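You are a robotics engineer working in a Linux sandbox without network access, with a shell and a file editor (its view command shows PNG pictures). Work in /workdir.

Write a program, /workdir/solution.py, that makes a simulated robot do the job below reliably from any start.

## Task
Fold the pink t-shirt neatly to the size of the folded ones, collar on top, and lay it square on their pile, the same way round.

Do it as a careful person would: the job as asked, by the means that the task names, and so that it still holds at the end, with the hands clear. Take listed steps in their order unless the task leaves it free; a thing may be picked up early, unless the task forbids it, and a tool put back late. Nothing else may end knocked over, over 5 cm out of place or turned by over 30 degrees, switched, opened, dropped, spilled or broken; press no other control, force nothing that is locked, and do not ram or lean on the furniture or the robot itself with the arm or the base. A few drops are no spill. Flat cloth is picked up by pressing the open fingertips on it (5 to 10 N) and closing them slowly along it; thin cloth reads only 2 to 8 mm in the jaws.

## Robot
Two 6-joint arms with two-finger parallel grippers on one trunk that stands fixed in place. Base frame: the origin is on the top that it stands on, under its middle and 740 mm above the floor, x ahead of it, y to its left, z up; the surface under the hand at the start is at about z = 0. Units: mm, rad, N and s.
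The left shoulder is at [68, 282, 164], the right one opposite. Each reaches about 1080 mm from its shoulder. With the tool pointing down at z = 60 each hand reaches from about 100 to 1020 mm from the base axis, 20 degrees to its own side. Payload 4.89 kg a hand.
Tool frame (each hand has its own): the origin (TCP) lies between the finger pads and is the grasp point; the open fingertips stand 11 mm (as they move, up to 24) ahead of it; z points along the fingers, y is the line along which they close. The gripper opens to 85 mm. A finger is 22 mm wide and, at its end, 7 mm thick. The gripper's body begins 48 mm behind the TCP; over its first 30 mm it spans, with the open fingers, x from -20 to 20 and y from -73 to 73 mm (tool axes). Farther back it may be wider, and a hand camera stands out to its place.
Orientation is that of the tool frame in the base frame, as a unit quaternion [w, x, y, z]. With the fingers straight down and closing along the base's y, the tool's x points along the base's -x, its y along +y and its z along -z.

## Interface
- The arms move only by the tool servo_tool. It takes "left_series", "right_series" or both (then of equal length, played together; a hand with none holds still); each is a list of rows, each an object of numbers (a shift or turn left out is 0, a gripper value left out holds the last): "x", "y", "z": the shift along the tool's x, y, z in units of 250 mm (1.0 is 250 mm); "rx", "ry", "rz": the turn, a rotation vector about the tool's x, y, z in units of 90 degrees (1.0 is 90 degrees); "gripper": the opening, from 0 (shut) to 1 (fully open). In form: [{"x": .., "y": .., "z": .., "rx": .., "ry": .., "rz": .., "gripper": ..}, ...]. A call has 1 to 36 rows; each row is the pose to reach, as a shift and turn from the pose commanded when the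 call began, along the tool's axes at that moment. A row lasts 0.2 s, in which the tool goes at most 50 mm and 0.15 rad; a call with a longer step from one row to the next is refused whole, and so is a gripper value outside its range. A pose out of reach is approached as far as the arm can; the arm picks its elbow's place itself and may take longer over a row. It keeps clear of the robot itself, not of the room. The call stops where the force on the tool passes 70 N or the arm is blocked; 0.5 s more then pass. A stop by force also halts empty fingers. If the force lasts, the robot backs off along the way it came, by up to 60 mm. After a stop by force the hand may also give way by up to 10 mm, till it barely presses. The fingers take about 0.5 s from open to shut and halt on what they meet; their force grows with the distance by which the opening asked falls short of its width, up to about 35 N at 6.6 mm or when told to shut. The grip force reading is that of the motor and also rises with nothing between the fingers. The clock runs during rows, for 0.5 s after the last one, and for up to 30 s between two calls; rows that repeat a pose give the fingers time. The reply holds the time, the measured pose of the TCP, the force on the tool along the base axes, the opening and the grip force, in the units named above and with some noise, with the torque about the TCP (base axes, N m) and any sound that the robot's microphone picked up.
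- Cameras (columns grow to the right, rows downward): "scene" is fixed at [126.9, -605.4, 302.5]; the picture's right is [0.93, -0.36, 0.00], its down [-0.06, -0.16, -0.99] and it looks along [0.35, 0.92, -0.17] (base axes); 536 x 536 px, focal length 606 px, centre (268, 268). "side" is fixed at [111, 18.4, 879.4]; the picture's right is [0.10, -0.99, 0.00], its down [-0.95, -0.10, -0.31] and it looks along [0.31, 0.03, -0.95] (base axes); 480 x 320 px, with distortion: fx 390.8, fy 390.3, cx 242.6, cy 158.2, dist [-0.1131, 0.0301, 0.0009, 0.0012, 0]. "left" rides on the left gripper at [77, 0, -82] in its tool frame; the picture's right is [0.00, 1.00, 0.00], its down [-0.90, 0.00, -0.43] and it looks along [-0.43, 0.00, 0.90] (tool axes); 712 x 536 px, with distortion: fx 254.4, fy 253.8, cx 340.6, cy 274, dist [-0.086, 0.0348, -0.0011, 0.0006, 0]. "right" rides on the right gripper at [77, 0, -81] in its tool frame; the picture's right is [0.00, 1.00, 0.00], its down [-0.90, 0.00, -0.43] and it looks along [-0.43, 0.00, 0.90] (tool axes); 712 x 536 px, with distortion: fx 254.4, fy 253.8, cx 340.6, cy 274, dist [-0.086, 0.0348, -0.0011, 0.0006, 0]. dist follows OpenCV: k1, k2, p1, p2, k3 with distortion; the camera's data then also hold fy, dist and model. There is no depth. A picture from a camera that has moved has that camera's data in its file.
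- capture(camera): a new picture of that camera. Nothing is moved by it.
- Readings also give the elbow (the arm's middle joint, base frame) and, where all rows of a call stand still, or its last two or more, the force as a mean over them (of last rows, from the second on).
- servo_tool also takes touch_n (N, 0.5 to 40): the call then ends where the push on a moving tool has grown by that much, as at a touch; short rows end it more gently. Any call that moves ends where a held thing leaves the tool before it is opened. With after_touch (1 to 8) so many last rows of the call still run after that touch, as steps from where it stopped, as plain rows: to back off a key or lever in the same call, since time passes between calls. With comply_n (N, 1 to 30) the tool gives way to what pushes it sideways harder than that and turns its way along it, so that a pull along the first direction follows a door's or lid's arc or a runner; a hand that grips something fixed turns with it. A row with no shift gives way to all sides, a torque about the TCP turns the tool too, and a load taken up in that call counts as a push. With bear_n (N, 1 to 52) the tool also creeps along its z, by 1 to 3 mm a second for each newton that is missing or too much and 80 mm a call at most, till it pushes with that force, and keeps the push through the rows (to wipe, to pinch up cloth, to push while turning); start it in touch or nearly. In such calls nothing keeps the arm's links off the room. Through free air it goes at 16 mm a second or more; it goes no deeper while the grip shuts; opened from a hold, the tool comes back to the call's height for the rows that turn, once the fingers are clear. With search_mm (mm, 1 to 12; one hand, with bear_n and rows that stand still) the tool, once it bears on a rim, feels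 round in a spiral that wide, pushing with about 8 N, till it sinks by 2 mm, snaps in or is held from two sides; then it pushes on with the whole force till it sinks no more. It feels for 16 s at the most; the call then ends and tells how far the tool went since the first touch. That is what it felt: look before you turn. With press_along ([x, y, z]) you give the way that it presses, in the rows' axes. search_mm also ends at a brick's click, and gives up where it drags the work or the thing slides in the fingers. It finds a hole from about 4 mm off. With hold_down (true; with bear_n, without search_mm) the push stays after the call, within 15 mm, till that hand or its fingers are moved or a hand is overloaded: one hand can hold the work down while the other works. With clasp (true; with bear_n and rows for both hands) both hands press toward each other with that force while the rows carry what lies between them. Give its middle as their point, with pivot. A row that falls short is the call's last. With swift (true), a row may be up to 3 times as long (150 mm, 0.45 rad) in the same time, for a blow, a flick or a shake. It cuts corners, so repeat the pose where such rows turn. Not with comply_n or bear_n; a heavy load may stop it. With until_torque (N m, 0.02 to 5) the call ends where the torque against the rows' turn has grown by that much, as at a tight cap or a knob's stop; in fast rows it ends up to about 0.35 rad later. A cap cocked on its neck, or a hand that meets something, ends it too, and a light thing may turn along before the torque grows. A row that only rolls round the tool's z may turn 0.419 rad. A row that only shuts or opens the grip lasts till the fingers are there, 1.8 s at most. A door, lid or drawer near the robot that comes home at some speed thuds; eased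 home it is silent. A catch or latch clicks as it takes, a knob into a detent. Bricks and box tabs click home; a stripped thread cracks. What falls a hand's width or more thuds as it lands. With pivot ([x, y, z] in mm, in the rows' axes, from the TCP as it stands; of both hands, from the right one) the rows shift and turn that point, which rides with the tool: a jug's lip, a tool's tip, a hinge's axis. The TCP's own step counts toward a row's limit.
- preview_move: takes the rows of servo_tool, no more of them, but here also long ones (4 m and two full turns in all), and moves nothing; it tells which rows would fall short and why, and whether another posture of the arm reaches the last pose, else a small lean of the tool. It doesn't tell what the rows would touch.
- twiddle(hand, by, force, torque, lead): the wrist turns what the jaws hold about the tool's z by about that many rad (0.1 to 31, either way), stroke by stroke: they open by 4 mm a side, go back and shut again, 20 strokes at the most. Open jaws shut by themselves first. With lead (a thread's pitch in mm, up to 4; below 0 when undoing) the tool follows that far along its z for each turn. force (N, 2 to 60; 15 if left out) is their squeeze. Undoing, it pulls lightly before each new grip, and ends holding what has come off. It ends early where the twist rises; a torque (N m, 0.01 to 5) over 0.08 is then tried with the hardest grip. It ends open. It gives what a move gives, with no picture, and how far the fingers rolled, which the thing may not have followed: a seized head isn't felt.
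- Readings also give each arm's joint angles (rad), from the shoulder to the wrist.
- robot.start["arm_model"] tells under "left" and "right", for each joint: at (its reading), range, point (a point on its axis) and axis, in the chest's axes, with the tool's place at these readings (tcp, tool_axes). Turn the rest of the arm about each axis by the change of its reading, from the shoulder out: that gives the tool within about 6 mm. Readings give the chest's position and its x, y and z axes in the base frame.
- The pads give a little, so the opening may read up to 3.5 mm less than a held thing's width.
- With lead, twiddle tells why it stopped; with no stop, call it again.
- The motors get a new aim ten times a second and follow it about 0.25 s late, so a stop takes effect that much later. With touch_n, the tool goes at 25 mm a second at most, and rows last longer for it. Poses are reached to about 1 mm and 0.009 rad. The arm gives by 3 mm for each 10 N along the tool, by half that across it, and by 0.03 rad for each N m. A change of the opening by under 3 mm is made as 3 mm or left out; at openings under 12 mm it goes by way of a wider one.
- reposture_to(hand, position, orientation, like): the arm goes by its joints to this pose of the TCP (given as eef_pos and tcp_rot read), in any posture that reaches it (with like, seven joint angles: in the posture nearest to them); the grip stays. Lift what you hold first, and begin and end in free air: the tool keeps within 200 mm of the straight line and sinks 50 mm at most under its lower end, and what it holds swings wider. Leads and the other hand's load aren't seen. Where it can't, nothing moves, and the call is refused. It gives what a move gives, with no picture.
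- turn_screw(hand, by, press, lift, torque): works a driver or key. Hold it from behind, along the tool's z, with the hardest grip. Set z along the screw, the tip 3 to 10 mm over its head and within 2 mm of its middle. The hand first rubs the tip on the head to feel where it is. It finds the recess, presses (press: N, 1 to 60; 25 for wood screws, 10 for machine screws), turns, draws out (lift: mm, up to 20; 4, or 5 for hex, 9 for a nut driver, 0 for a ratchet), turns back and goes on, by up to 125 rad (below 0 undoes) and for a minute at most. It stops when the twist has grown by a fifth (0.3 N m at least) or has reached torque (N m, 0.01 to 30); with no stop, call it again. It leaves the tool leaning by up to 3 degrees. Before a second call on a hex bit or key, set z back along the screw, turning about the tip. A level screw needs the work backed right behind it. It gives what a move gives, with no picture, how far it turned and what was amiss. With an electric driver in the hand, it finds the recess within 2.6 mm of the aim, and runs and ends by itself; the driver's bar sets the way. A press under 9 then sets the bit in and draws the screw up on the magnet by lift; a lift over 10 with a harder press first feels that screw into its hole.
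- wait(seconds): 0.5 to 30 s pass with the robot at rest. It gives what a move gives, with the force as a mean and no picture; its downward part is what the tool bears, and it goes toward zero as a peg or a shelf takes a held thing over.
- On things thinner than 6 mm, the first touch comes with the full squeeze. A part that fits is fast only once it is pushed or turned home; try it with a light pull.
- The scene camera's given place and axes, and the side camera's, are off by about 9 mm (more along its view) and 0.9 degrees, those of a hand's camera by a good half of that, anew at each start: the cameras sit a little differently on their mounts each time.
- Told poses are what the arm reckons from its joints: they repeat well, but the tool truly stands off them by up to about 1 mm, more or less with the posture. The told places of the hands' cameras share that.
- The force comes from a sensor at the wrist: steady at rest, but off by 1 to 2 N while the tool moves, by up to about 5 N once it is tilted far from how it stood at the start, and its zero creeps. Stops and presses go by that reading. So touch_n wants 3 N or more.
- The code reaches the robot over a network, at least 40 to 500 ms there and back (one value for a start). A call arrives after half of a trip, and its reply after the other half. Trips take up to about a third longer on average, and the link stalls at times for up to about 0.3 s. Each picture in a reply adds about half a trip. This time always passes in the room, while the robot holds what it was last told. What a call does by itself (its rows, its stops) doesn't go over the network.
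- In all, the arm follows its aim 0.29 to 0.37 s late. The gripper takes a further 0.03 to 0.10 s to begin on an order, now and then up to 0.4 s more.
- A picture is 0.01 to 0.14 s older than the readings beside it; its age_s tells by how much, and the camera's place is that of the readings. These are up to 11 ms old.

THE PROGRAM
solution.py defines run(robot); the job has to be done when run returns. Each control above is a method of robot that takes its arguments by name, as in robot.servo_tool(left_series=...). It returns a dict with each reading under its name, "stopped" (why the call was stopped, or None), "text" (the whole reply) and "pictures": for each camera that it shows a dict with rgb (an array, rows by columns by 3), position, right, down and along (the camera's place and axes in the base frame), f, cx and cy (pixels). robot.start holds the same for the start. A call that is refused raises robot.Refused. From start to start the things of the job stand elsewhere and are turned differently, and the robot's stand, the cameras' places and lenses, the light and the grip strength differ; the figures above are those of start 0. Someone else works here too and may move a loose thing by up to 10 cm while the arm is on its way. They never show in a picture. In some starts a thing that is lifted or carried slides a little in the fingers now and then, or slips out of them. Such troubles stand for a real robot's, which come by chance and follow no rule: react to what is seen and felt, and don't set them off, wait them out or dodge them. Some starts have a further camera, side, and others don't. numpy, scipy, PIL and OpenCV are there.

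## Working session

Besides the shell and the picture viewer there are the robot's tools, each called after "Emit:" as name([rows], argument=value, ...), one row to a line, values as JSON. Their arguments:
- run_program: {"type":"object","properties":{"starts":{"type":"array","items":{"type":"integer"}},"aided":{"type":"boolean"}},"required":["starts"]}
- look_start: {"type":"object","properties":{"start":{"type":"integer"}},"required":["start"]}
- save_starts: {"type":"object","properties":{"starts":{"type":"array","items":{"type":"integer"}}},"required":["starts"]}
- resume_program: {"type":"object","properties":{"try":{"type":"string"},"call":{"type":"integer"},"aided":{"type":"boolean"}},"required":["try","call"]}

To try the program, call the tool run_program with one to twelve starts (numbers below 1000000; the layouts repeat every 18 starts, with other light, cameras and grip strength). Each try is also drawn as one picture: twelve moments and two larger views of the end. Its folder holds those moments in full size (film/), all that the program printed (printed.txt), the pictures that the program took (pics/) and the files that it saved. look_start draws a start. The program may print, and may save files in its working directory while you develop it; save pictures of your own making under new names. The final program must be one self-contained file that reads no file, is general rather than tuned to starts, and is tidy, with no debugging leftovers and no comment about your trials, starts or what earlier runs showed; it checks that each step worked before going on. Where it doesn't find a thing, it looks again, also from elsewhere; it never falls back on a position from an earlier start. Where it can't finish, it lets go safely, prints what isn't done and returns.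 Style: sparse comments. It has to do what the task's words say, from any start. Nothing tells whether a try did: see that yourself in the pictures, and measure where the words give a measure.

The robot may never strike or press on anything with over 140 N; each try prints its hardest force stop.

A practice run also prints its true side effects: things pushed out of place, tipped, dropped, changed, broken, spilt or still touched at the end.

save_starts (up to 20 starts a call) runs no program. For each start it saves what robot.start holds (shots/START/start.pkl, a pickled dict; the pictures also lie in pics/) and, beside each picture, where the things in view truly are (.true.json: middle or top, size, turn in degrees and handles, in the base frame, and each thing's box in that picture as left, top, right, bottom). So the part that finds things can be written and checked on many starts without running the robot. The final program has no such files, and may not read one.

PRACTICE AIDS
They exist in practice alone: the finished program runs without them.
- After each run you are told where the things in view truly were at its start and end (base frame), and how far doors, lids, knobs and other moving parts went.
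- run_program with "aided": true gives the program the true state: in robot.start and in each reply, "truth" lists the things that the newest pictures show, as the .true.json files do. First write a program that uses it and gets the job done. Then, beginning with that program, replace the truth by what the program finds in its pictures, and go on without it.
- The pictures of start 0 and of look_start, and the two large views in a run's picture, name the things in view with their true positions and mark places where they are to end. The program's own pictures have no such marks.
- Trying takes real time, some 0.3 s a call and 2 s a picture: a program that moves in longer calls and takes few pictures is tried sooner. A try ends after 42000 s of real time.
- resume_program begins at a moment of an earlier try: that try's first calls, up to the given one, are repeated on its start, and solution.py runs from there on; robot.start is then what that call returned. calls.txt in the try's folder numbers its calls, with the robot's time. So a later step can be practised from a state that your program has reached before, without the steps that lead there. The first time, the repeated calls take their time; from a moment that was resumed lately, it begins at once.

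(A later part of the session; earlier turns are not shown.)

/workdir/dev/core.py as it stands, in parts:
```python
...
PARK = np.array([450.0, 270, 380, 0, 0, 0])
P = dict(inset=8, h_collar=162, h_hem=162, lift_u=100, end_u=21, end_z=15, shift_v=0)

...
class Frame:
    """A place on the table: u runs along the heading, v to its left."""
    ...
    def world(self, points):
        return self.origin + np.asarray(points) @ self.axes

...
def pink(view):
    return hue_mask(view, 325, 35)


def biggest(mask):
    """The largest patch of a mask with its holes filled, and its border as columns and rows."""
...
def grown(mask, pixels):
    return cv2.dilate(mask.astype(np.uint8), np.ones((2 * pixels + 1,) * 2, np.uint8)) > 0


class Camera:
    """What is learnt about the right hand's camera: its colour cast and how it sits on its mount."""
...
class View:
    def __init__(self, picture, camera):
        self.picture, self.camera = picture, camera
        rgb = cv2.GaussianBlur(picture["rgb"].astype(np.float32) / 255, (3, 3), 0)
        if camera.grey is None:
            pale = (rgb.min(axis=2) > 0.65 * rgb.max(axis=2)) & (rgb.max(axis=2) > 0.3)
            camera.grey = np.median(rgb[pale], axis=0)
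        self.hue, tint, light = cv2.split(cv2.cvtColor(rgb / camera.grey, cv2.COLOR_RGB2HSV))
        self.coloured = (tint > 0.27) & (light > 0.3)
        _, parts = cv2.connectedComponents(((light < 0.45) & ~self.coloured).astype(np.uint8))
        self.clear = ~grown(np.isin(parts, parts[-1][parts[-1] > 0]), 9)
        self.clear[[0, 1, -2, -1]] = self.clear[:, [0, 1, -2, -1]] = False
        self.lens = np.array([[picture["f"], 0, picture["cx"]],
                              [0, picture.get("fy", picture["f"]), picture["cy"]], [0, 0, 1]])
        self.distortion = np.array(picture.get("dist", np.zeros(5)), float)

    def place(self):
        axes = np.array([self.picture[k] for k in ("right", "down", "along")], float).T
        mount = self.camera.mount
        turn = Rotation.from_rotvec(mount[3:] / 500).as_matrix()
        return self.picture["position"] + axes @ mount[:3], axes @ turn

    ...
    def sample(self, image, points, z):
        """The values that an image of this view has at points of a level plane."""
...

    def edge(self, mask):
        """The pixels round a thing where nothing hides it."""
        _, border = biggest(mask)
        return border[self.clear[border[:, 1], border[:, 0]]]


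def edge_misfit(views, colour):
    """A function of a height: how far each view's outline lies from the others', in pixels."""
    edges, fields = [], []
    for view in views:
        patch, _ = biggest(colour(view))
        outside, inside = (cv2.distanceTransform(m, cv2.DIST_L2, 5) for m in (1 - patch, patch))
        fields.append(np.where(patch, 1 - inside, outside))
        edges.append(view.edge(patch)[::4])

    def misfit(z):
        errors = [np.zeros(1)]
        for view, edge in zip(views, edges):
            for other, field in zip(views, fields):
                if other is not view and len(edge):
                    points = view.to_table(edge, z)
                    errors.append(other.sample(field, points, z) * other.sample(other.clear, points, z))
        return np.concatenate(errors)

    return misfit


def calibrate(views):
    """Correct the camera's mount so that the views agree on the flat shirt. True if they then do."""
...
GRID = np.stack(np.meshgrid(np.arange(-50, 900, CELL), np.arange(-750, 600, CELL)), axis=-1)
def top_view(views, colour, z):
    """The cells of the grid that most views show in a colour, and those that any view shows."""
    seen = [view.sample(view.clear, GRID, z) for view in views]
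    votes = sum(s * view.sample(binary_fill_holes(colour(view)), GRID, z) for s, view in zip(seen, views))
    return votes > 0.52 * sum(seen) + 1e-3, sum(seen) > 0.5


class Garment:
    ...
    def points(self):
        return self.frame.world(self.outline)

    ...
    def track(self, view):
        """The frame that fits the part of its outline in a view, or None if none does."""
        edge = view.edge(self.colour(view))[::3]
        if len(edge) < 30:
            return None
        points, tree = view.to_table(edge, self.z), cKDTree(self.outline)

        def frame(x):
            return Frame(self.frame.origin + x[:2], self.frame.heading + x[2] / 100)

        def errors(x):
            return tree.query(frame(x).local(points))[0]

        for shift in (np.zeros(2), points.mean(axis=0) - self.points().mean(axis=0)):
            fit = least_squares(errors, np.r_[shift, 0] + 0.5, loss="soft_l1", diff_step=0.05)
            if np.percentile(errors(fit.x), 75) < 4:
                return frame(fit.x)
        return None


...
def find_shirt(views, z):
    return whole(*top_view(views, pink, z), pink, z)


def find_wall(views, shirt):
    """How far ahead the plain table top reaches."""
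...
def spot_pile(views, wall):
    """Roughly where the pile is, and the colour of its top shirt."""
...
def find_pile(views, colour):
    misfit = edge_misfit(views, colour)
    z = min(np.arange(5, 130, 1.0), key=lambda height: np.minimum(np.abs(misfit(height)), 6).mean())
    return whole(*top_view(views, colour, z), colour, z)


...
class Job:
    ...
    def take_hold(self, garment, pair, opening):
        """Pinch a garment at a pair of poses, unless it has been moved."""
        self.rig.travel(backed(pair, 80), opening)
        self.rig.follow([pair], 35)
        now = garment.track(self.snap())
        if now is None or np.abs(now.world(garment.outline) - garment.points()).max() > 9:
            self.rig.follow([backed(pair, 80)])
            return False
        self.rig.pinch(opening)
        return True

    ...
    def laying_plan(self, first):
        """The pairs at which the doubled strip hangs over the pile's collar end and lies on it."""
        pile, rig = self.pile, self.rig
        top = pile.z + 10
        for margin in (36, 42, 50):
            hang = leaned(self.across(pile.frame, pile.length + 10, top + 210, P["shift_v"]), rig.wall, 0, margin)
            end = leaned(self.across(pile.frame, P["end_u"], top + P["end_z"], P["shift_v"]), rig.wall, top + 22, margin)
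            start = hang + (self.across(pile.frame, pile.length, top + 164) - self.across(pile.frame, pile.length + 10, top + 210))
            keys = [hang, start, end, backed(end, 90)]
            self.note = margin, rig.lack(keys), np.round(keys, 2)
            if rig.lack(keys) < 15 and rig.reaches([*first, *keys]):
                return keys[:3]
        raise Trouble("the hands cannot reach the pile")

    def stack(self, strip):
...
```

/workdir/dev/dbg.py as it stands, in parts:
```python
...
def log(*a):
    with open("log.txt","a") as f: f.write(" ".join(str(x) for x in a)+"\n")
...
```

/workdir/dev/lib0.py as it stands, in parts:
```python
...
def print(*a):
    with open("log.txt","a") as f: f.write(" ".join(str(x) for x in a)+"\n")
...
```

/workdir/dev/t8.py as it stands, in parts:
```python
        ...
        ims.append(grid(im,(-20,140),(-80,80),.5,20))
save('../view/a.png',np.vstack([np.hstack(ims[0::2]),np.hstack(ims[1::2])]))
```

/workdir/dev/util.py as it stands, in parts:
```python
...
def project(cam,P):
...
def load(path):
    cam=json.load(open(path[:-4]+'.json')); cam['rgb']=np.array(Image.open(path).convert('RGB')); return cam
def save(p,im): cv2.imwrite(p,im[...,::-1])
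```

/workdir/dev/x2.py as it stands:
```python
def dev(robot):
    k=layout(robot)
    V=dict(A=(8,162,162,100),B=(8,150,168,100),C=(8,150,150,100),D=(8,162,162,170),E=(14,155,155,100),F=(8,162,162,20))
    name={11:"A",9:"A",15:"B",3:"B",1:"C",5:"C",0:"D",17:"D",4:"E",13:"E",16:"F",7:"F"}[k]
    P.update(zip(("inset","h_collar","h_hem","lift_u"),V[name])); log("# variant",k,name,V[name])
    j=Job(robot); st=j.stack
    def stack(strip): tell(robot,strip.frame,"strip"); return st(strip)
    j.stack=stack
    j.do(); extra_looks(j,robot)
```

Emit:
run_program(starts=[11,9,15,3,1,5,0,17,4,13,16,7], aided=true)

```text
start 11: the program ran to its end; ended at 88 s after 48 calls; force stops 0; side effects: none; picture: runs/008_start11/film.png
truly, at the start (base frame, mm): pink t-shirt middle [449.0, 14.0, 2.0], its own corners (two of the hem, then the upper outer ends) [[251.0, 174.0, 2.0], [237.0, -127.0, 2.0], [539.0, -221.0, 3.0], [560.0, 239.0, 3.0]], the middle of its top edge [629.0, 6.0, 2.0], 100% lying open
truly, at the end (base frame, mm): pink t-shirt middle [397.0, 58.0, 7.0], its own corners (two of the hem, then the upper outer ends) [[194.0, 92.0, 2.0], [195.0, 34.0, 2.0], [500.0, 112.0, 11.0], [477.0, 27.0, 1.0]], the middle of its top edge [575.0, 60.0, 2.0], 54% lying open; folded t-shirt middle [282.0, -391.0, 30.0], turned -55.0 degrees; folded t-shirt middle [289.0, -396.0, 10.0], turned -58.0 degrees

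start 9: the program ran to its end; ended at 89 s after 49 calls; force stops 0; side effects: none; picture: runs/008_start9/film.png
truly, at the start (base frame, mm): pink t-shirt middle [278.0, 34.0, 2.0], its own corners (two of the hem, then the upper outer ends) [[52.0, 150.0, 2.0], [99.0, -147.0, 2.0], [414.0, -178.0, 3.0], [341.0, 277.0, 3.0]], the middle of its top edge [456.0, 62.0, 2.0], 100% lying open; folded t-shirt middle [365.0, -399.0, 30.0], turned -120.0 degrees; folded t-shirt middle [361.0, -405.0, 10.0], turned -123.0 degrees
truly, at the end (base frame, mm): pink t-shirt middle [398.0, 58.0, 7.0], its own corners (two of the hem, then the upper outer ends) [[194.0, 94.0, 2.0], [197.0, 31.0, 1.0], [492.0, 103.0, 5.0], [486.0, 28.0, 1.0]], the middle of its top edge [574.0, 61.0, 2.0], 56% lying open; folded t-shirt middle [365.0, -399.0, 30.0], turned -120.0 degrees; folded t-shirt middle [361.0, -405.0, 10.0], turned -123.0 degrees

start 15: the program ran to its end; ended at 91 s after 48 calls; force stops 0; side effects: none; picture: runs/008_start15/film.png
truly, at the start (base frame, mm): pink t-shirt middle [347.0, 38.0, 2.0], its own corners (two of the hem, then the upper outer ends) [[141.0, 188.0, 2.0], [142.0, -113.0, 2.0], [448.0, -192.0, 3.0], [447.0, 268.0, 3.0]], the middle of its top edge [527.0, 39.0, 2.0], 100% lying open; folded t-shirt middle [310.0, -401.0, 30.0], turned -90.0 degrees
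truly, at the end (base frame, mm): pink t-shirt middle [397.0, 58.0, 7.0], its own corners (two of the hem, then the upper outer ends) [[190.0, 113.0, 2.0], [197.0, 32.0, 2.0], [501.0, 114.0, 10.0], [473.0, 21.0, 1.0]], the middle of its top edge [575.0, 61.0, 2.0], 55% lying open; folded t-shirt middle [310.0, -401.0, 30.0], turned -90.0 degrees; folded t-shirt middle [316.0, -407.0, 10.0], turned -92.0 degrees

start 3: the program ran to its end; ended at 83 s after 48 calls; force stops 0; side effects: none; picture: runs/008_start3/film.png
truly, at the start (base frame, mm): pink t-shirt middle [465.0, 20.0, 2.0], its own corners (two of the hem, then the upper outer ends) [[225.0, 103.0, 2.0], [315.0, -184.0, 2.0], [630.0, -169.0, 3.0], [493.0, 270.0, 3.0]], the middle of its top edge [638.0, 74.0, 2.0], 100% lying open; folded t-shirt middle [426.0, -355.0, 30.0], turned -108.0 degrees; folded t-shirt middle [426.0, -364.0, 10.0], turned -110.0 degrees
truly, at the end (base frame, mm): pink t-shirt middle [399.0, 57.0, 7.0], its own corners (two of the hem, then the upper outer ends) [[196.0, 115.0, 2.0], [197.0, 32.0, 2.0], [500.0, 112.0, 12.0], [480.0, 9.0, 1.0]], the middle of its top edge [575.0, 58.0, 2.0], 55% lying open; folded t-shirt middle [426.0, -355.0, 30.0], turned -108.0 degrees; folded t-shirt middle [426.0, -364.0, 10.0], turned -110.0 degrees

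start 1: the program ran to its end; ended at 104 s after 48 calls; force stops 0; side effects: none; picture: runs/008_start1/film.png
truly, at the start (base frame, mm): pink t-shirt middle [388.0, 73.0, 2.0], its own corners (two of the hem, then the upper outer ends) [[144.0, 142.0, 2.0], [249.0, -140.0, 3.0], [563.0, -108.0, 3.0], [403.0, 323.0, 3.0]], the middle of its top edge [557.0, 135.0, 2.0], 100% lying open; folded t-shirt middle [266.0, -321.0, 30.0], turned -106.0 degrees; folded t-shirt middle [267.0, -330.0, 10.0], turned -108.0 degrees
truly, at the end (base frame, mm): pink t-shirt middle [397.0, 55.0, 8.0], its own corners (two of the hem, then the upper outer ends) [[194.0, 87.0, 2.0], [195.0, 34.0, 2.0], [501.0, 112.0, 15.0], [482.0, 26.0, 1.0]], the middle of its top edge [574.0, 58.0, 2.0], 53% lying open; folded t-shirt middle [266.0, -321.0, 30.0], turned -106.0 degrees; folded t-shirt middle [267.0, -330.0, 10.0], turned -108.0 degrees

start 5: the program ran to its end; ended at 85 s after 48 calls; force stops 0; side effects: none; picture: runs/008_start5/film.png
truly, at the start (base frame, mm): pink t-shirt middle [423.0, 42.0, 2.0], its own corners (two of the hem, then the upper outer ends) [[218.0, 192.0, 2.0], [218.0, -109.0, 2.0], [524.0, -188.0, 3.0], [523.0, 272.0, 3.0]], the middle of its top edge [603.0, 42.0, 2.0], 100% lying open; folded t-shirt middle [472.0, -341.0, 30.0], turned -103.0 degrees; folded t-shirt middle [474.0, -349.0, 10.0], turned -105.0 degrees
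truly, at the end (base frame, mm): pink t-shirt middle [397.0, 56.0, 7.0], its own corners (two of the hem, then the upper outer ends) [[194.0, 90.0, 2.0], [196.0, 33.0, 2.0], [500.0, 111.0, 16.0], [481.0, 32.0, 1.0]], the middle of its top edge [574.0, 58.0, 2.0], 53% lying open; folded t-shirt middle [472.0, -341.0, 30.0], turned -103.0 degrees; folded t-shirt middle [474.0, -349.0, 10.0], turned -105.0 degrees

start 0: the program ran to its end; ended at 83 s after 48 calls; force stops 0; side effects: none; picture: runs/008_start0/film.png
truly, at the start (base frame, mm): pink t-shirt middle [378.0, 42.0, 2.0], its own corners (two of the hem, then the upper outer ends) [[150.0, 155.0, 2.0], [201.0, -141.0, 2.0], [516.0, -168.0, 3.0], [438.0, 286.0, 3.0]], the middle of its top edge [555.0, 72.0, 2.0], 100% lying open; folded t-shirt middle [280.0, -343.0, 30.0], turned -86.0 degrees; folded t-shirt middle [287.0, -348.0, 10.0], turned -88.0 degrees
truly, at the end (base frame, mm): pink t-shirt middle [398.0, 60.0, 7.0], its own corners (two of the hem, then the upper outer ends) [[198.0, 102.0, 2.0], [195.0, 32.0, 2.0], [498.0, 93.0, 5.0], [483.0, 28.0, 1.0]], the middle of its top edge [574.0, 54.0, 2.0], 56% lying open; folded t-shirt middle [280.0, -343.0, 30.0], turned -86.0 degrees; folded t-shirt middle [287.0, -348.0, 10.0], turned -88.0 degrees

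start 17: the program ran to its end; ended at 90 s after 48 calls; force stops 0; side effects: none; picture: runs/008_start17/film.png
truly, at the start (base frame, mm): pink t-shirt middle [369.0, 83.0, 2.0], its own corners (two of the hem, then the upper outer ends) [[160.0, 229.0, 2.0], [168.0, -72.0, 3.0], [475.0, -144.0, 3.0], [464.0, 316.0, 3.0]], the middle of its top edge [549.0, 88.0, 2.0], 100% lying open; folded t-shirt middle [382.0, -413.0, 30.0], turned -54.0 degrees; folded t-shirt middle [389.0, -419.0, 10.0], turned -57.0 degrees
truly, at the end (base frame, mm): pink t-shirt middle [399.0, 58.0, 7.0], its own corners (two of the hem, then the upper outer ends) [[195.0, 91.0, 2.0], [197.0, 33.0, 2.0], [502.0, 113.0, 9.0], [484.0, 23.0, 1.0]], the middle of its top edge [577.0, 58.0, 2.0], 55% lying open; folded t-shirt middle [382.0, -413.0, 30.0], turned -54.0 degrees; folded t-shirt middle [389.0, -419.0, 10.0], turned -57.0 degrees

start 4: the program ran to its end; ended at 84 s after 48 calls; force stops 0; side effects: none; picture: runs/008_start4/film.png
truly, at the start (base frame, mm): pink t-shirt middle [426.0, 107.0, 2.0], its own corners (two of the hem, then the upper outer ends) [[197.0, 218.0, 2.0], [251.0, -78.0, 2.0], [566.0, -101.0, 3.0], [483.0, 351.0, 3.0]], the middle of its top edge [603.0, 139.0, 2.0], 100% lying open; folded t-shirt middle [196.0, -200.0, 30.0], turned -53.0 degrees; folded t-shirt middle [203.0, -206.0, 10.0], turned -56.0 degrees
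truly, at the end (base frame, mm): pink t-shirt middle [398.0, 54.0, 8.0], its own corners (two of the hem, then the upper outer ends) [[194.0, 96.0, 2.0], [197.0, 42.0, 1.0], [501.0, 117.0, 18.0], [486.0, 12.0, 1.0]], the middle of its top edge [575.0, 50.0, 2.0], 52% lying open; folded t-shirt middle [196.0, -200.0, 30.0], turned -53.0 degrees; folded t-shirt middle [203.0, -206.0, 10.0], turned -56.0 degrees

start 13: the program ran to its end; ended at 82 s after 48 calls; force stops 0; side effects: none; picture: runs/008_start13/film.png
truly, at the start (base frame, mm): pink t-shirt middle [315.0, 98.0, 2.0], its own corners (two of the hem, then the upper outer ends) [[162.0, 300.0, 2.0], [77.0, 11.0, 2.0], [347.0, -152.0, 3.0], [477.0, 290.0, 3.0]], the middle of its top edge [488.0, 47.0, 2.0], 100% lying open
truly, at the end (base frame, mm): pink t-shirt middle [397.0, 55.0, 7.0], its own corners (two of the hem, then the upper outer ends) [[193.0, 107.0, 2.0], [194.0, 34.0, 1.0], [497.0, 119.0, 11.0], [491.0, 8.0, 1.0]], the middle of its top edge [574.0, 44.0, 2.0], 55% lying open; folded t-shirt middle [258.0, -242.0, 30.0], turned -112.0 degrees; folded t-shirt middle [258.0, -251.0, 10.0], turned -114.0 degrees

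start 16: the program ran to its end; ended at 81 s after 48 calls; force stops 0; side effects: none; picture: runs/008_start16/film.png
truly, at the start (base frame, mm): pink t-shirt middle [350.0, 109.0, 2.0], its own corners (two of the hem, then the upper outer ends) [[166.0, 285.0, 2.0], [127.0, -13.0, 2.0], [420.0, -132.0, 3.0], [480.0, 324.0, 3.0]], the middle of its top edge [528.0, 86.0, 2.0], 100% lying open; folded t-shirt middle [326.0, -349.0, 30.0], turned -75.0 degrees
truly, at the end (base frame, mm): pink t-shirt middle [398.0, 57.0, 7.0], its own corners (two of the hem, then the upper outer ends) [[193.0, 93.0, 2.0], [196.0, 35.0, 2.0], [501.0, 113.0, 10.0], [481.0, 21.0, 1.0]], the middle of its top edge [575.0, 59.0, 2.0], 55% lying open; folded t-shirt middle [326.0, -349.0, 30.0], turned -75.0 degrees; folded t-shirt middle [334.0, -350.0, 10.0], turned -78.0 degrees

start 7: the program ran to its end; ended at 83 s after 48 calls; force stops 0; side effects: none; picture: runs/008_start7/film.png
truly, at the start (base frame, mm): pink t-shirt middle [421.0, 142.0, 2.0], its own corners (two of the hem, then the upper outer ends) [[257.0, 337.0, 2.0], [186.0, 44.0, 3.0], [464.0, -106.0, 3.0], [573.0, 342.0, 3.0]], the middle of its top edge [596.0, 99.0, 2.0], 100% lying open
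truly, at the end (base frame, mm): pink t-shirt middle [396.0, 59.0, 7.0], its own corners (two of the hem, then the upper outer ends) [[193.0, 96.0, 2.0], [193.0, 30.0, 1.0], [497.0, 111.0, 7.0], [492.0, 8.0, 1.0]], the middle of its top edge [573.0, 59.0, 2.0], 55% lying open; folded t-shirt middle [251.0, -269.0, 30.0], turned -95.0 degrees; folded t-shirt middle [255.0, -277.0, 10.0], turned -97.0 degrees
```

```bash
cd /workdir; tail -n +14 runs/008_start11/log.txt | cut -c1-260; for s in 9 15 3 1 5 0 17 4 13 16 7; do echo == $s; grep -E '^# (find_|track|calib)' runs/008_start$s/log.txt | cut -c3-230 | grep -v wall | awk 'NR!=2'; done
```

```text
15 capture right
17 servo_tool 19  t 31.1 real 8  ([450, 270, 404], [0, 0, 1], 85.3, 0) ([381, -365, 285], [0, 0, 0], 85.3, 0)
18 capture right
# find_pile {'o': [206.4, -446.3], 'mid': [284.2, -392.1], 'deg': 34.9, 'L': 189.7, 'W': 173.7, 'z': 31.0} 0.3s
# side_fold_plan [0.0, 0.0] 0.0s
20 servo_tool 20  t 36.8 real 9  ([591, -71, 110], [0, 0, 1], 36.0, 0) ([266, -58, 110], [0, 0, 1], 36.0, 0)
21 servo_tool 4  t 38.4 real 6  ([591, -71, 30], [2, 0, 2], 36.0, 0) ([267, -57, 30], [0, 0, 0], 36.0, 0)
22 capture right
# track ([-0.9, 0.5], -0.1) 0.0s
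23 servo_tool 4 7 t 40.3 real 21  ([591, -71, 26], [1, 0, 2], 36.4, 0) ([267, -57, 25], [-1, -1, 10], 36.0, 1)
24 servo_tool 8 7 t 43.4 real 107  ([591, -72, 26], [1, -1, 6], 3.1, 23) ([268, -57, 26], [-1, 0, 6], 4.1, 22)
25 servo_tool 12  t 46.6 real 105  ([544, -10, 342], [0, -1, 0], 3.1, 23) ([217, -9, 342], [0, 0, 0], 4.1, 22)
26 servo_tool 12  t 49.9 real 78  ([545, 182, 186], [-1, -1, 0], 3.1, 23) ([218, 182, 185], [0, 0, 0], 4.1, 21)
27 servo_tool 12  t 53.1 real 98  ([546, -22, 36], [0, 0, 0], 3.1, 23) ([220, -22, 37], [0, -1, 0], 3.7, 22)
28 servo_tool 8  t 56.0 real 55  ([545, -56, 120], [0, 0, -1], 20.1, 0) ([220, -57, 119], [0, -1, -1], 19.7, 0)
30 servo_tool 20  t 61.0 real 10  ([451, 270, 404], [1, -1, 1], 85.3, 0) ([390, 88, 354], [-1, 0, 0], 84.7, 0)
31 capture right
# find_shirt ({'o': [196.0, 57.8], 'mid': [389.5, 57.8], 'deg': 0.0, 'L': 387.0, 'W': 171.0, 'z': 12.0}, [(20, -85.0, 80.0), (100, -82.0, 82.0), (170, -83.0, 83.0), (250, -83.0, 83.0), (340, -80.0, 82.0)]) 0.1s
# truth strip corners [[366, 81], [-3, 80], [1, -86], [371, -84]] own [[-2, 34], [-1, -24], [304, 54], [281, -31]] neck [379, 2] top 24.0
33 servo_tool 19  t 66.3 real 10  ([381, 128, 115], [1, 0, 1], 40.5, 0) ([382, -14, 114], [-1, 0, 0], 40.1, 0)
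# laying_plan (36, 5, [[-0.98, 0.04, -0.02], [2.19, -0.03, -0.1]], [[-1.12, 0.47, 0.63], [2.18, 0.38, 0.64]]) 5.0s
36 servo_tool 3  t 69.5 real 3  ([381, 130, 114], [1, 0, 1], 40.5, 0) ([382, -14, 114], [0, 0, 0], 40.1, 0)
37 servo_tool 4  t 71.2 real 16  ([382, 129, 34], [1, -1, 2], 40.5, 0) ([381, -14, 35], [0, -1, 1], 40.1, 0)
38 capture right
# track None 0.0s
39 servo_tool 3  t 72.9 real 27  ([382, 130, 115], [1, 0, 0], 40.5, 0) ([381, -15, 114], [-1, 0, 0], 40.1, 0)
41 servo_tool 19  t 77.7 real 10  ([450, 270, 403], [0, -1, 0], 85.3, 0) ([372, -336, 325], [0, 0, 0], 85.3, 0)
42 capture right
# find_shirt (None, None) 0.1s
# truth packet corners [[627, 277], [323, 487], [232, 348], [536, 138]] own [[298, 449], [265, 400], [560, 290], [493, 233]] neck [592, 204] top 24.0
44 servo_tool 12  t 81.5 real 7  ([450, 270, 404], [1, -1, 0], 85.3, 0) ([433, -222, 224], [-1, 0, 0], 85.3, 0)
45 capture right
47 servo_tool 21  t 87.5 real 11  ([450, 270, 404], [1, -1, 1], 85.3, 0) ([362, -466, 154], [-1, 0, 1], 85.3, 0)
48 capture right
== 9
calibrate (True, [-0.5, -5.4, -9.1, -4.5, 4.9, -0.4]) 0.4s
find_pile {'o': [281.7, -352.2], 'mid': [363.6, -399.5], 'deg': -30.0, 'L': 189.0, 'W': 173.4, 'z': 29.0} 0.3s
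track ([-3.0, 0.6], -0.1) 0.0s
find_shirt ({'o': [196.0, 58.7], 'mid': [388.0, 58.7], 'deg': 0.0, 'L': 384.0, 'W': 171.0, 'z': 12.0}, [(20, -84.0, 84.0), (100, -84.0, 84.0), (170, -86.0, 85.0), (250, -86.0, 84.0), (340, -83.0, 85.0)]) 0.2s
track None 0.0s
find_shirt (None, None) 0.2s
== 15
calibrate (True, [-3.9, -2.0, 5.2, -2.8, 3.1, 1.3]) 0.5s
find_pile {'o': [215.5, -401.3], 'mid': [309.2, -401.3], 'deg': 0.0, 'L': 187.5, 'W': 171.0, 'z': 31.0} 0.3s
track ([-1.3, 0.7], -0.2) 0.0s
find_shirt ({'o': [193.4, 61.0], 'mid': [387.8, 57.6], 'deg': -1.0, 'L': 388.9, 'W': 179.6, 'z': 12.0}, [(20, -91.0, 88.0), (100, -86.0, 88.0), (170, -85.0, 85.0), (250, -81.0, 81.0), (340, -78.0, 79.0)]) 0.1s
track None 0.0s
find_shirt (None, None) 0.1s
== 3
calibrate (True, [-1.6, -1.8, -3.3, -1.4, 1.0, -2.7]) 0.3s
find_pile {'o': [333.9, -328.2], 'mid': [424.8, -357.3], 'deg': -17.8, 'L': 190.9, 'W': 175.5, 'z': 30.0} 0.2s
track ([-0.6, -0.2], 0.1) 0.0s
find_shirt ({'o': [197.5, 64.4], 'mid': [390.3, 57.7], 'deg': -2.0, 'L': 385.8, 'W': 180.5, 'z': 12.0}, [(20, -89.0, 91.0), (100, -87.0, 83.0), (170, -84.0, 84.0), (250, -83.0, 81.0), (340, -77.0, 80.0)]) 0.1s
track None 0.0s
find_shirt (None, None) 0.1s
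== 1
calibrate (True, [-2.8, 4.4, 5.3, 1.2, 0.1, -2.7]) 0.4s
find_pile {'o': [174.5, -297.4], 'mid': [266.6, -323.0], 'deg': -15.5, 'L': 191.0, 'W': 175.4, 'z': 30.0} 0.3s
track ([-0.0, -0.5], -0.1) 0.0s
find_shirt ({'o': [196.4, 56.6], 'mid': [392.5, 54.9], 'deg': -0.5, 'L': 392.2, 'W': 166.7, 'z': 12.0}, [(20, -83.0, 82.0), (100, -83.0, 81.0), (170, -82.0, 83.0), (250, -80.0, 79.0), (340, -78.0, 78.0)]) 0.1s
track None 0.0s
find_shirt (None, None) 0.1s
== 5
calibrate (True, [0.1, -2.1, -8.9, 0.0, 0.9, -3.4]) 0.4s
find_pile {'o': [380.0, -321.4], 'mid': [472.5, -342.3], 'deg': -12.7, 'L': 189.6, 'W': 175.2, 'z': 29.0} 0.8s
track ([-0.2, -0.1], -0.2) 0.0s
find_shirt ({'o': [197.5, 56.9], 'mid': [391.0, 56.9], 'deg': 0.0, 'L': 387.0, 'W': 168.0, 'z': 12.0}, [(20, -84.0, 81.0), (100, -82.0, 83.0), (170, -82.0, 83.0), (250, -82.0, 83.0), (340, -79.0, 81.0)]) 0.1s
track None 0.0s
find_shirt (None, None) 0.1s
== 0
calibrate (True, [-2.5, 3.4, 3.4, 2.3, 4.4, -0.8]) 1.0s
find_pile {'o': [186.0, -350.2], 'mid': [280.4, -343.3], 'deg': 4.2, 'L': 189.4, 'W': 174.9, 'z': 29.0} 0.2s
track ([0.1, -0.6], -0.1) 0.0s
find_shirt ({'o': [195.6, 60.4], 'mid': [389.0, 62.1], 'deg': 0.5, 'L': 387.0, 'W': 179.5, 'z': 12.0}, [(20, -88.0, 86.0), (100, -88.0, 90.0), (170, -89.0, 90.0), (250, -87.0, 88.0), (340, -84.0, 85.0)]) 0.1s
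track None 0.0s
find_shirt (None, None) 0.1s
== 17
calibrate (True, [-3.7, 1.2, 5.3, -0.3, 6.1, -5.6]) 0.3s
find_pile {'o': [306.6, -469.3], 'mid': [382.6, -414.0], 'deg': 36.0, 'L': 188.0, 'W': 172.4, 'z': 32.0} 0.3s
track ([-2.7, 1.9], -0.3) 0.0s
find_shirt ({'o': [197.0, 56.9], 'mid': [390.3, 58.9], 'deg': 0.6, 'L': 386.5, 'W': 171.4, 'z': 12.0}, [(20, -86.0, 82.0), (100, -83.0, 83.0), (170, -84.0, 85.0), (250, -82.0, 82.0), (340, -83.0, 82.0)]) 0.1s
track None 0.0s
find_shirt (None, None) 0.1s
== 4
calibrate (True, [0.7, -5.9, 1.6, -4.0, 0.6, -5.5]) 0.7s
find_pile {'o': [125.3, -256.3], 'mid': [201.0, -200.6], 'deg': 36.3, 'L': 188.0, 'W': 170.6, 'z': 34.0} 0.2s
track ([-1.0, -0.3], 0.1) 0.0s
find_shirt ({'o': [196.3, 58.9], 'mid': [391.6, 55.1], 'deg': -1.1, 'L': 390.8, 'W': 163.5, 'z': 12.0}, [(20, -81.0, 81.0), (100, -80.0, 80.0), (170, -80.0, 80.0), (250, -80.0, 77.0), (340, -76.0, 77.0)]) 0.1s
track None 0.3s
find_shirt (None, None) 0.2s
== 13
calibrate (True, [-1.5, 5.3, 5.8, -4.9, -5.2, 0.3]) 0.6s
find_pile {'o': [171.0, -208.4], 'mid': [259.6, -243.4], 'deg': -21.6, 'L': 190.5, 'W': 174.7, 'z': 29.0} 0.4s
track ([-0.9, 0.6], -0.2) 0.0s
find_shirt ({'o': [197.6, 62.2], 'mid': [390.3, 56.9], 'deg': -1.6, 'L': 385.6, 'W': 175.1, 'z': 12.0}, [(20, -86.0, 87.0), (100, -84.0, 83.0), (170, -82.0, 82.0), (250, -81.0, 80.0), (340, -78.0, 81.0)]) 0.1s
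track None 0.0s
find_shirt (None, None) 0.1s
== 16
calibrate (True, [4.9, 1.1, 8.0, 0.3, -6.0, 5.7]) 0.3s
find_pile {'o': [235.1, -373.2], 'mid': [326.6, -349.7], 'deg': 14.4, 'L': 188.9, 'W': 174.3, 'z': 29.0} 0.6s
track ([-1.0, -0.0], -0.1) 0.0s
find_shirt ({'o': [197.5, 57.8], 'mid': [390.2, 57.8], 'deg': 0.0, 'L': 385.5, 'W': 169.5, 'z': 12.0}, [(20, -85.0, 83.0), (100, -82.0, 85.0), (170, -85.0, 83.0), (250, -83.0, 82.0), (340, -80.0, 82.0)]) 0.1s
track None 0.0s
find_shirt (None, None) 0.1s
== 7
calibrate (True, [-2.3, 2.3, -3.6, 0.2, -0.1, -0.8]) 1.0s
find_pile {'o': [157.8, -264.0], 'mid': [252.4, -271.7], 'deg': -4.7, 'L': 189.8, 'W': 174.4, 'z': 31.0} 0.3s
track ([-0.4, 0.5], 0.0) 0.0s
find_shirt ({'o': [195.4, 62.7], 'mid': [388.2, 59.0], 'deg': -1.1, 'L': 385.6, 'W': 174.4, 'z': 12.0}, [(20, -87.0, 85.0), (100, -85.0, 86.0), (170, -85.0, 85.0), (250, -84.0, 82.0), (340, -82.0, 83.0)]) 0.1s
track None 0.0s
find_shirt (None, None) 0.1s
```

```bash
cd /workdir/dev; cat > ev.py <<'E'
from util import *
import core, glob, re, ast
def pics(run): return sorted(glob.glob(f'../runs/{run}/pics/*_right.png'))[1:]
def logtext(run): return open(f'../runs/{run}/log.txt').read()
def camera(run):
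    cam=core.Camera(); cam.mount=np.array(ast.literal_eval(re.findall(r'calibrate (\(.*\)) ',logtext(run))[-1])[1]); core.View(load(pics(run)[0]),cam); return cam
def fixed(f,cam):
    c=load(f); v=core.View(c,cam); p,ax=v.place(); c=dict(c); c['position']=p; c['right'],c['down'],c['along']=ax.T; return c,v
def inframe(c,F,z,u,v,s):
    U,V=np.meshgrid(np.arange(u[1],u[0],-s),np.arange(v[1],v[0],-s),indexing='ij')
    xy=F.world(np.stack([U,V],-1)); uv=project(c,np.dstack([xy,np.full(U.shape,z)])).astype(np.float32)
    return cv2.remap(c['rgb'],uv[...,0],uv[...,1],cv2.INTER_CUBIC)
def label(im,t): cv2.putText(im,t,(3,14),0,.5,(0,0,0),2); return im
def tile(ims,n):
    ims=ims+[ims[0]*0]*(-len(ims)%n); return np.vstack([np.hstack(ims[i:i+n]) for i in range(0,len(ims),n)])
E
cat > t9.py <<'E'
from ev import *
ims=[]
for s,n in zip((11,9,15,3,1,5,0,17,4,13,16,7),"AABBCCDDEEFF"):
    run=f'008_start{s}'; cam=camera(run); c,v=fixed(pics(run)[7],cam)
    ims.append(label(inframe(c,core.Frame([195,58],0),12,(-15,410),(-105,105),.9),f'{s} {n}'))
top=tile(ims,6)
c,v=fixed(pics('008_start11')[8],camera('008_start11')); im=c['rgb'].copy(); e=v.edge(core.pink(v)); im[e[:,1],e[:,0]]=(0,255,0); im[~v.clear]//=2
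im=cv2.resize(im,(531,400)); save('../view/a.png',np.vstack([top,np.pad(im,((0,0),(0,top.shape[1]-531),(0,0)))]))
E
python t9.py
```

```text
(no output)
```

View /workdir/view/a.png

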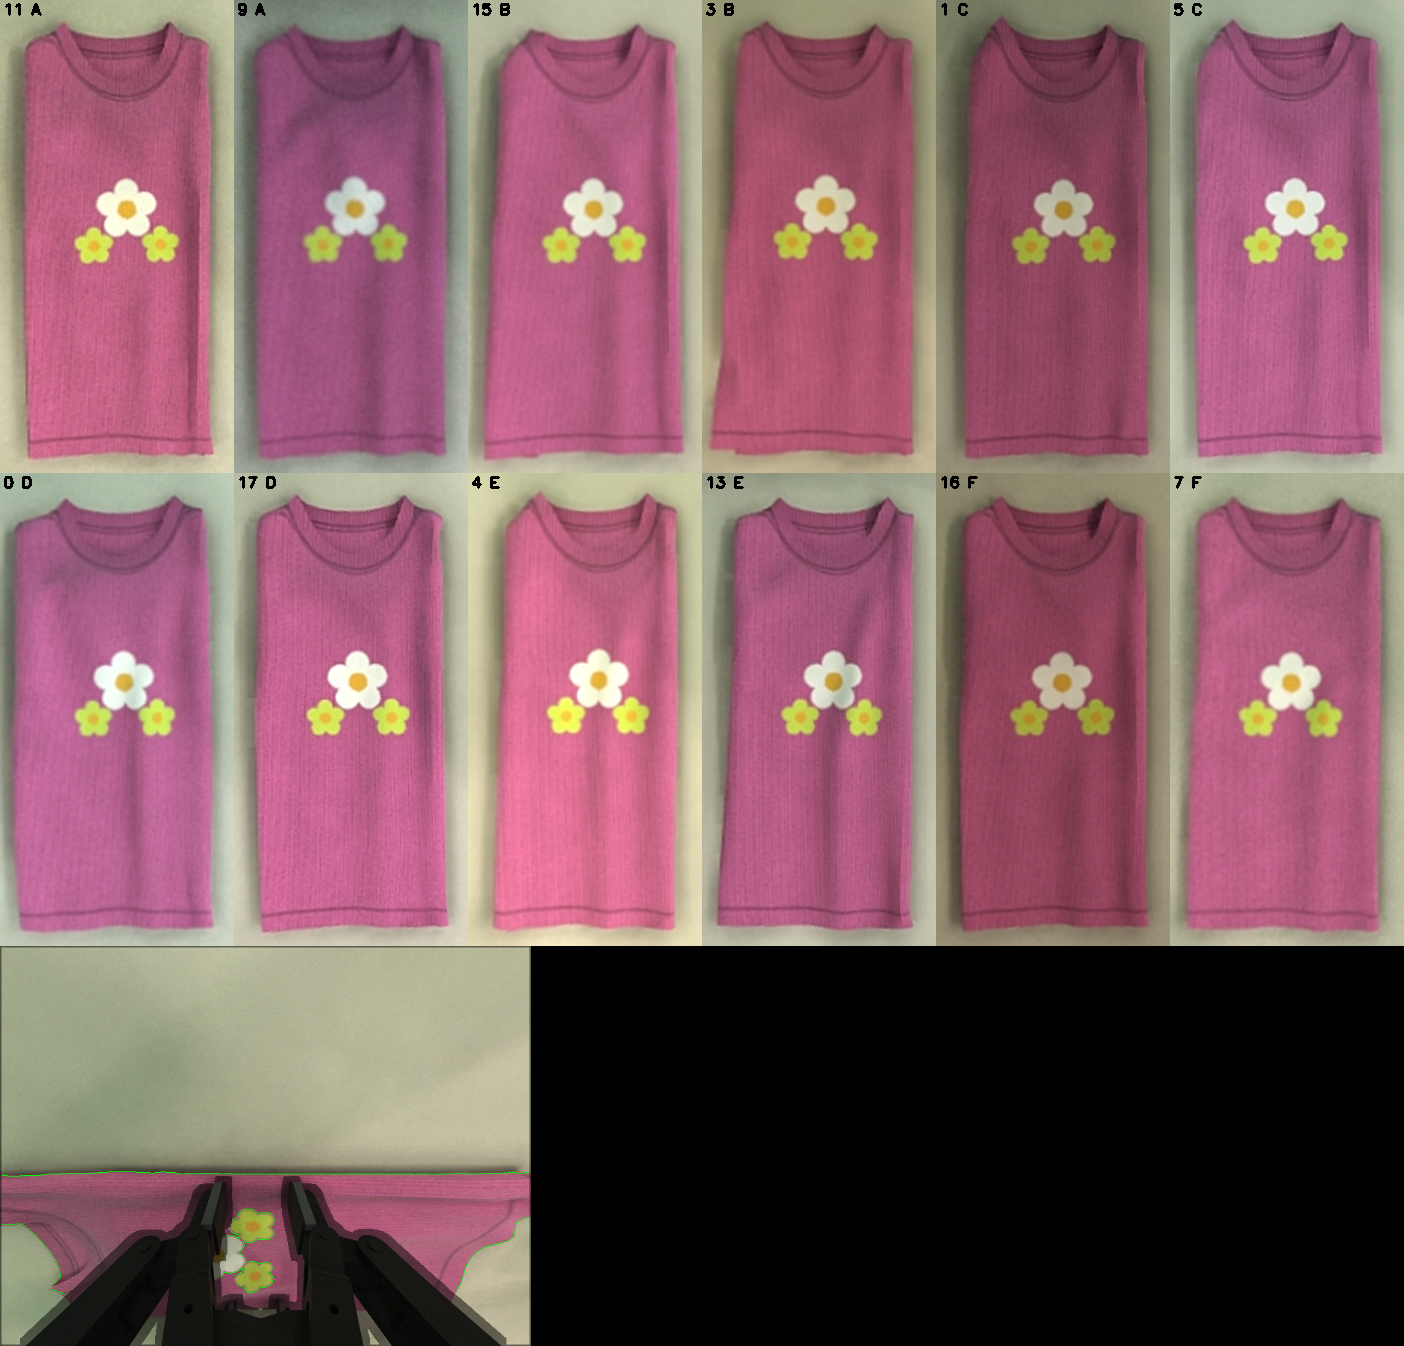

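```bash
cd /workdir/dev; python - <<'E'
s=open('core.py').read()
s=s.replace("""        self.clear = ~grown(np.isin(parts, parts[-1][parts[-1] > 0]), 9)
""","""        self.hidden = grown(np.isin(parts, parts[-1][parts[-1] > 0]), 9)
        self.clear = ~self.hidden
""")
s=s.replace("""    def edge(self, mask):
        \"\"\"The pixels round a thing where nothing hides it.\"\"\"
        _, border = biggest(mask)
""","""    def patch(self, colour):
        \"\"\"The pixels of a colour, with any print on it.\"\"\"
        return binary_fill_holes(colour(self) | self.hidden) & self.clear

    def edge(self, colour):
        \"\"\"The pixels round the largest thing of a colour, where nothing hides it.\"\"\"
        _, border = biggest(self.patch(colour))
        return border[~grown(~self.clear, 2)[border[:, 1], border[:, 0]]]
@@""")
i=s.index("@@"); j=s.index("\n",i); s=s[:i]+s[j+1:]
s=s.replace("""        patch, _ = biggest(colour(view))
""","""        patch, _ = biggest(view.patch(colour) | view.hidden & colour(view))
""")
s=s.replace("view.edge(patch)[::4]","view.edge(colour)[::4]").replace("view.edge(self.colour(view))[::3]","view.edge(self.colour)[::3]")
s=s.replace("view.sample(binary_fill_holes(colour(view)), GRID, z)","view.sample(view.patch(colour), GRID, z)")
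open('core.py','w').write(s)
E
cat > t10.py <<'E'
from ev import *
for s in (11,9,15,3,1,5,0,17,4,13,16,7):
    run=f'008_start{s}'; cam=core.Camera(); V=[core.View(load(f),cam) for f in pics(run)[:9]]
    ok=core.calibrate(V[:4]); sh=core.find_shirt(V[:3],3); wall=core.find_wall(V[:3],sh); c,col=core.spot_pile(V[:3],wall); pl=core.find_pile(V[4:6],col); st=core.find_shirt(V[7:8],12)
    d=lambda g,v:(lambda f:f and round(float(np.abs(f.world(g.outline)-g.points()).max()),1))(g.track(v))
    print(s,ok,cam.mount.round(1),sh.frame.origin.round(),round(sh.length),round(sh.width),wall,pl.frame.origin.round(),pl.z,round(pl.length),round(pl.width),d(sh,V[6]),d(st,V[8]))
E
python t10.py
```

```text
11 True [-1.2 -2.4  4.9  1.7 -2.2  2.1] [245.  22.] 394 470 731.5 [ 207. -446.] 30.0 190 174 3.0 5.3
9 True [-0.6 -5.5 -9.  -4.6  5.1 -0.7] [76.  0.] 394 469 631.0 [ 282. -352.] 29.0 189 173 3.0 6.0
15 True [-4.  -1.9  5.9 -2.5  3.2  1.6] [142.  36.] 395 470 730.0 [ 216. -401.] 31.0 188 171 1.3 6.9
3 True [-1.6 -2.1 -0.8 -0.6  0.9 -1.5] [270. -41.] 394 470 730.0 [ 334. -328.] 28.0 190 176 3.5 5.8
1 True [-2.7  4.1  6.3  1.5 -0.2 -1.8] [197.   1.] 395 471 730.0 [ 175. -297.] 30.0 190 175 2.7 5.4
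5 True [ 0.2 -2.5 -7.4  0.3  0.7 -2.3] [220.  42.] 393 471 731.5 [ 380. -321.] 28.0 190 175 3.4 5.5
0 True [-2.6  3.1  4.   2.3  4.4 -0.5] [176.   8.] 395 472 730.0 [ 185. -350.] 28.0 190 175 1.3 4.6
17 True [-3.6  1.2  5.9  0.   5.9 -5.2] [163.  77.] 396 471 730.0 [ 306. -469.] 32.0 188 172 3.0 5.9
4 True [ 0.7 -5.9  1.6 -4.   0.6 -5.5] [225.  70.] 396 471 733.0 [ 125. -256.] 34.0 188 171 1.1 6.7
13 True [-1.5  5.2  5.7 -5.  -5.2  0.4] [120. 155.] 395 471 632.5 [ 171. -208.] 29.0 190 175 1.7 5.5
16 True [ 4.9  1.1  7.9  0.2 -5.9  5.5] [147. 134.] 396 471 682.0 [ 235. -374.] 29.0 189 174 1.6 6.1
7 True [-1.8  1.8 -2.4  0.2 -0.6 -0.2] [223. 186.] 394 468 731.5 [ 157. -263.] 29.0 191 174 2.0 4.5
```

```bash
cd /workdir/dev; sed -i 's/garment.points()).max() > 9/garment.points()).max() > 12/; s/end_u=21/end_u=17/; s/top = pile.z + 10/top = pile.z + 11/' core.py; cat core.py dbg.py x2.py > ../solution.py; cd ..; python -c "import solution"
```

```text
(no output)
```

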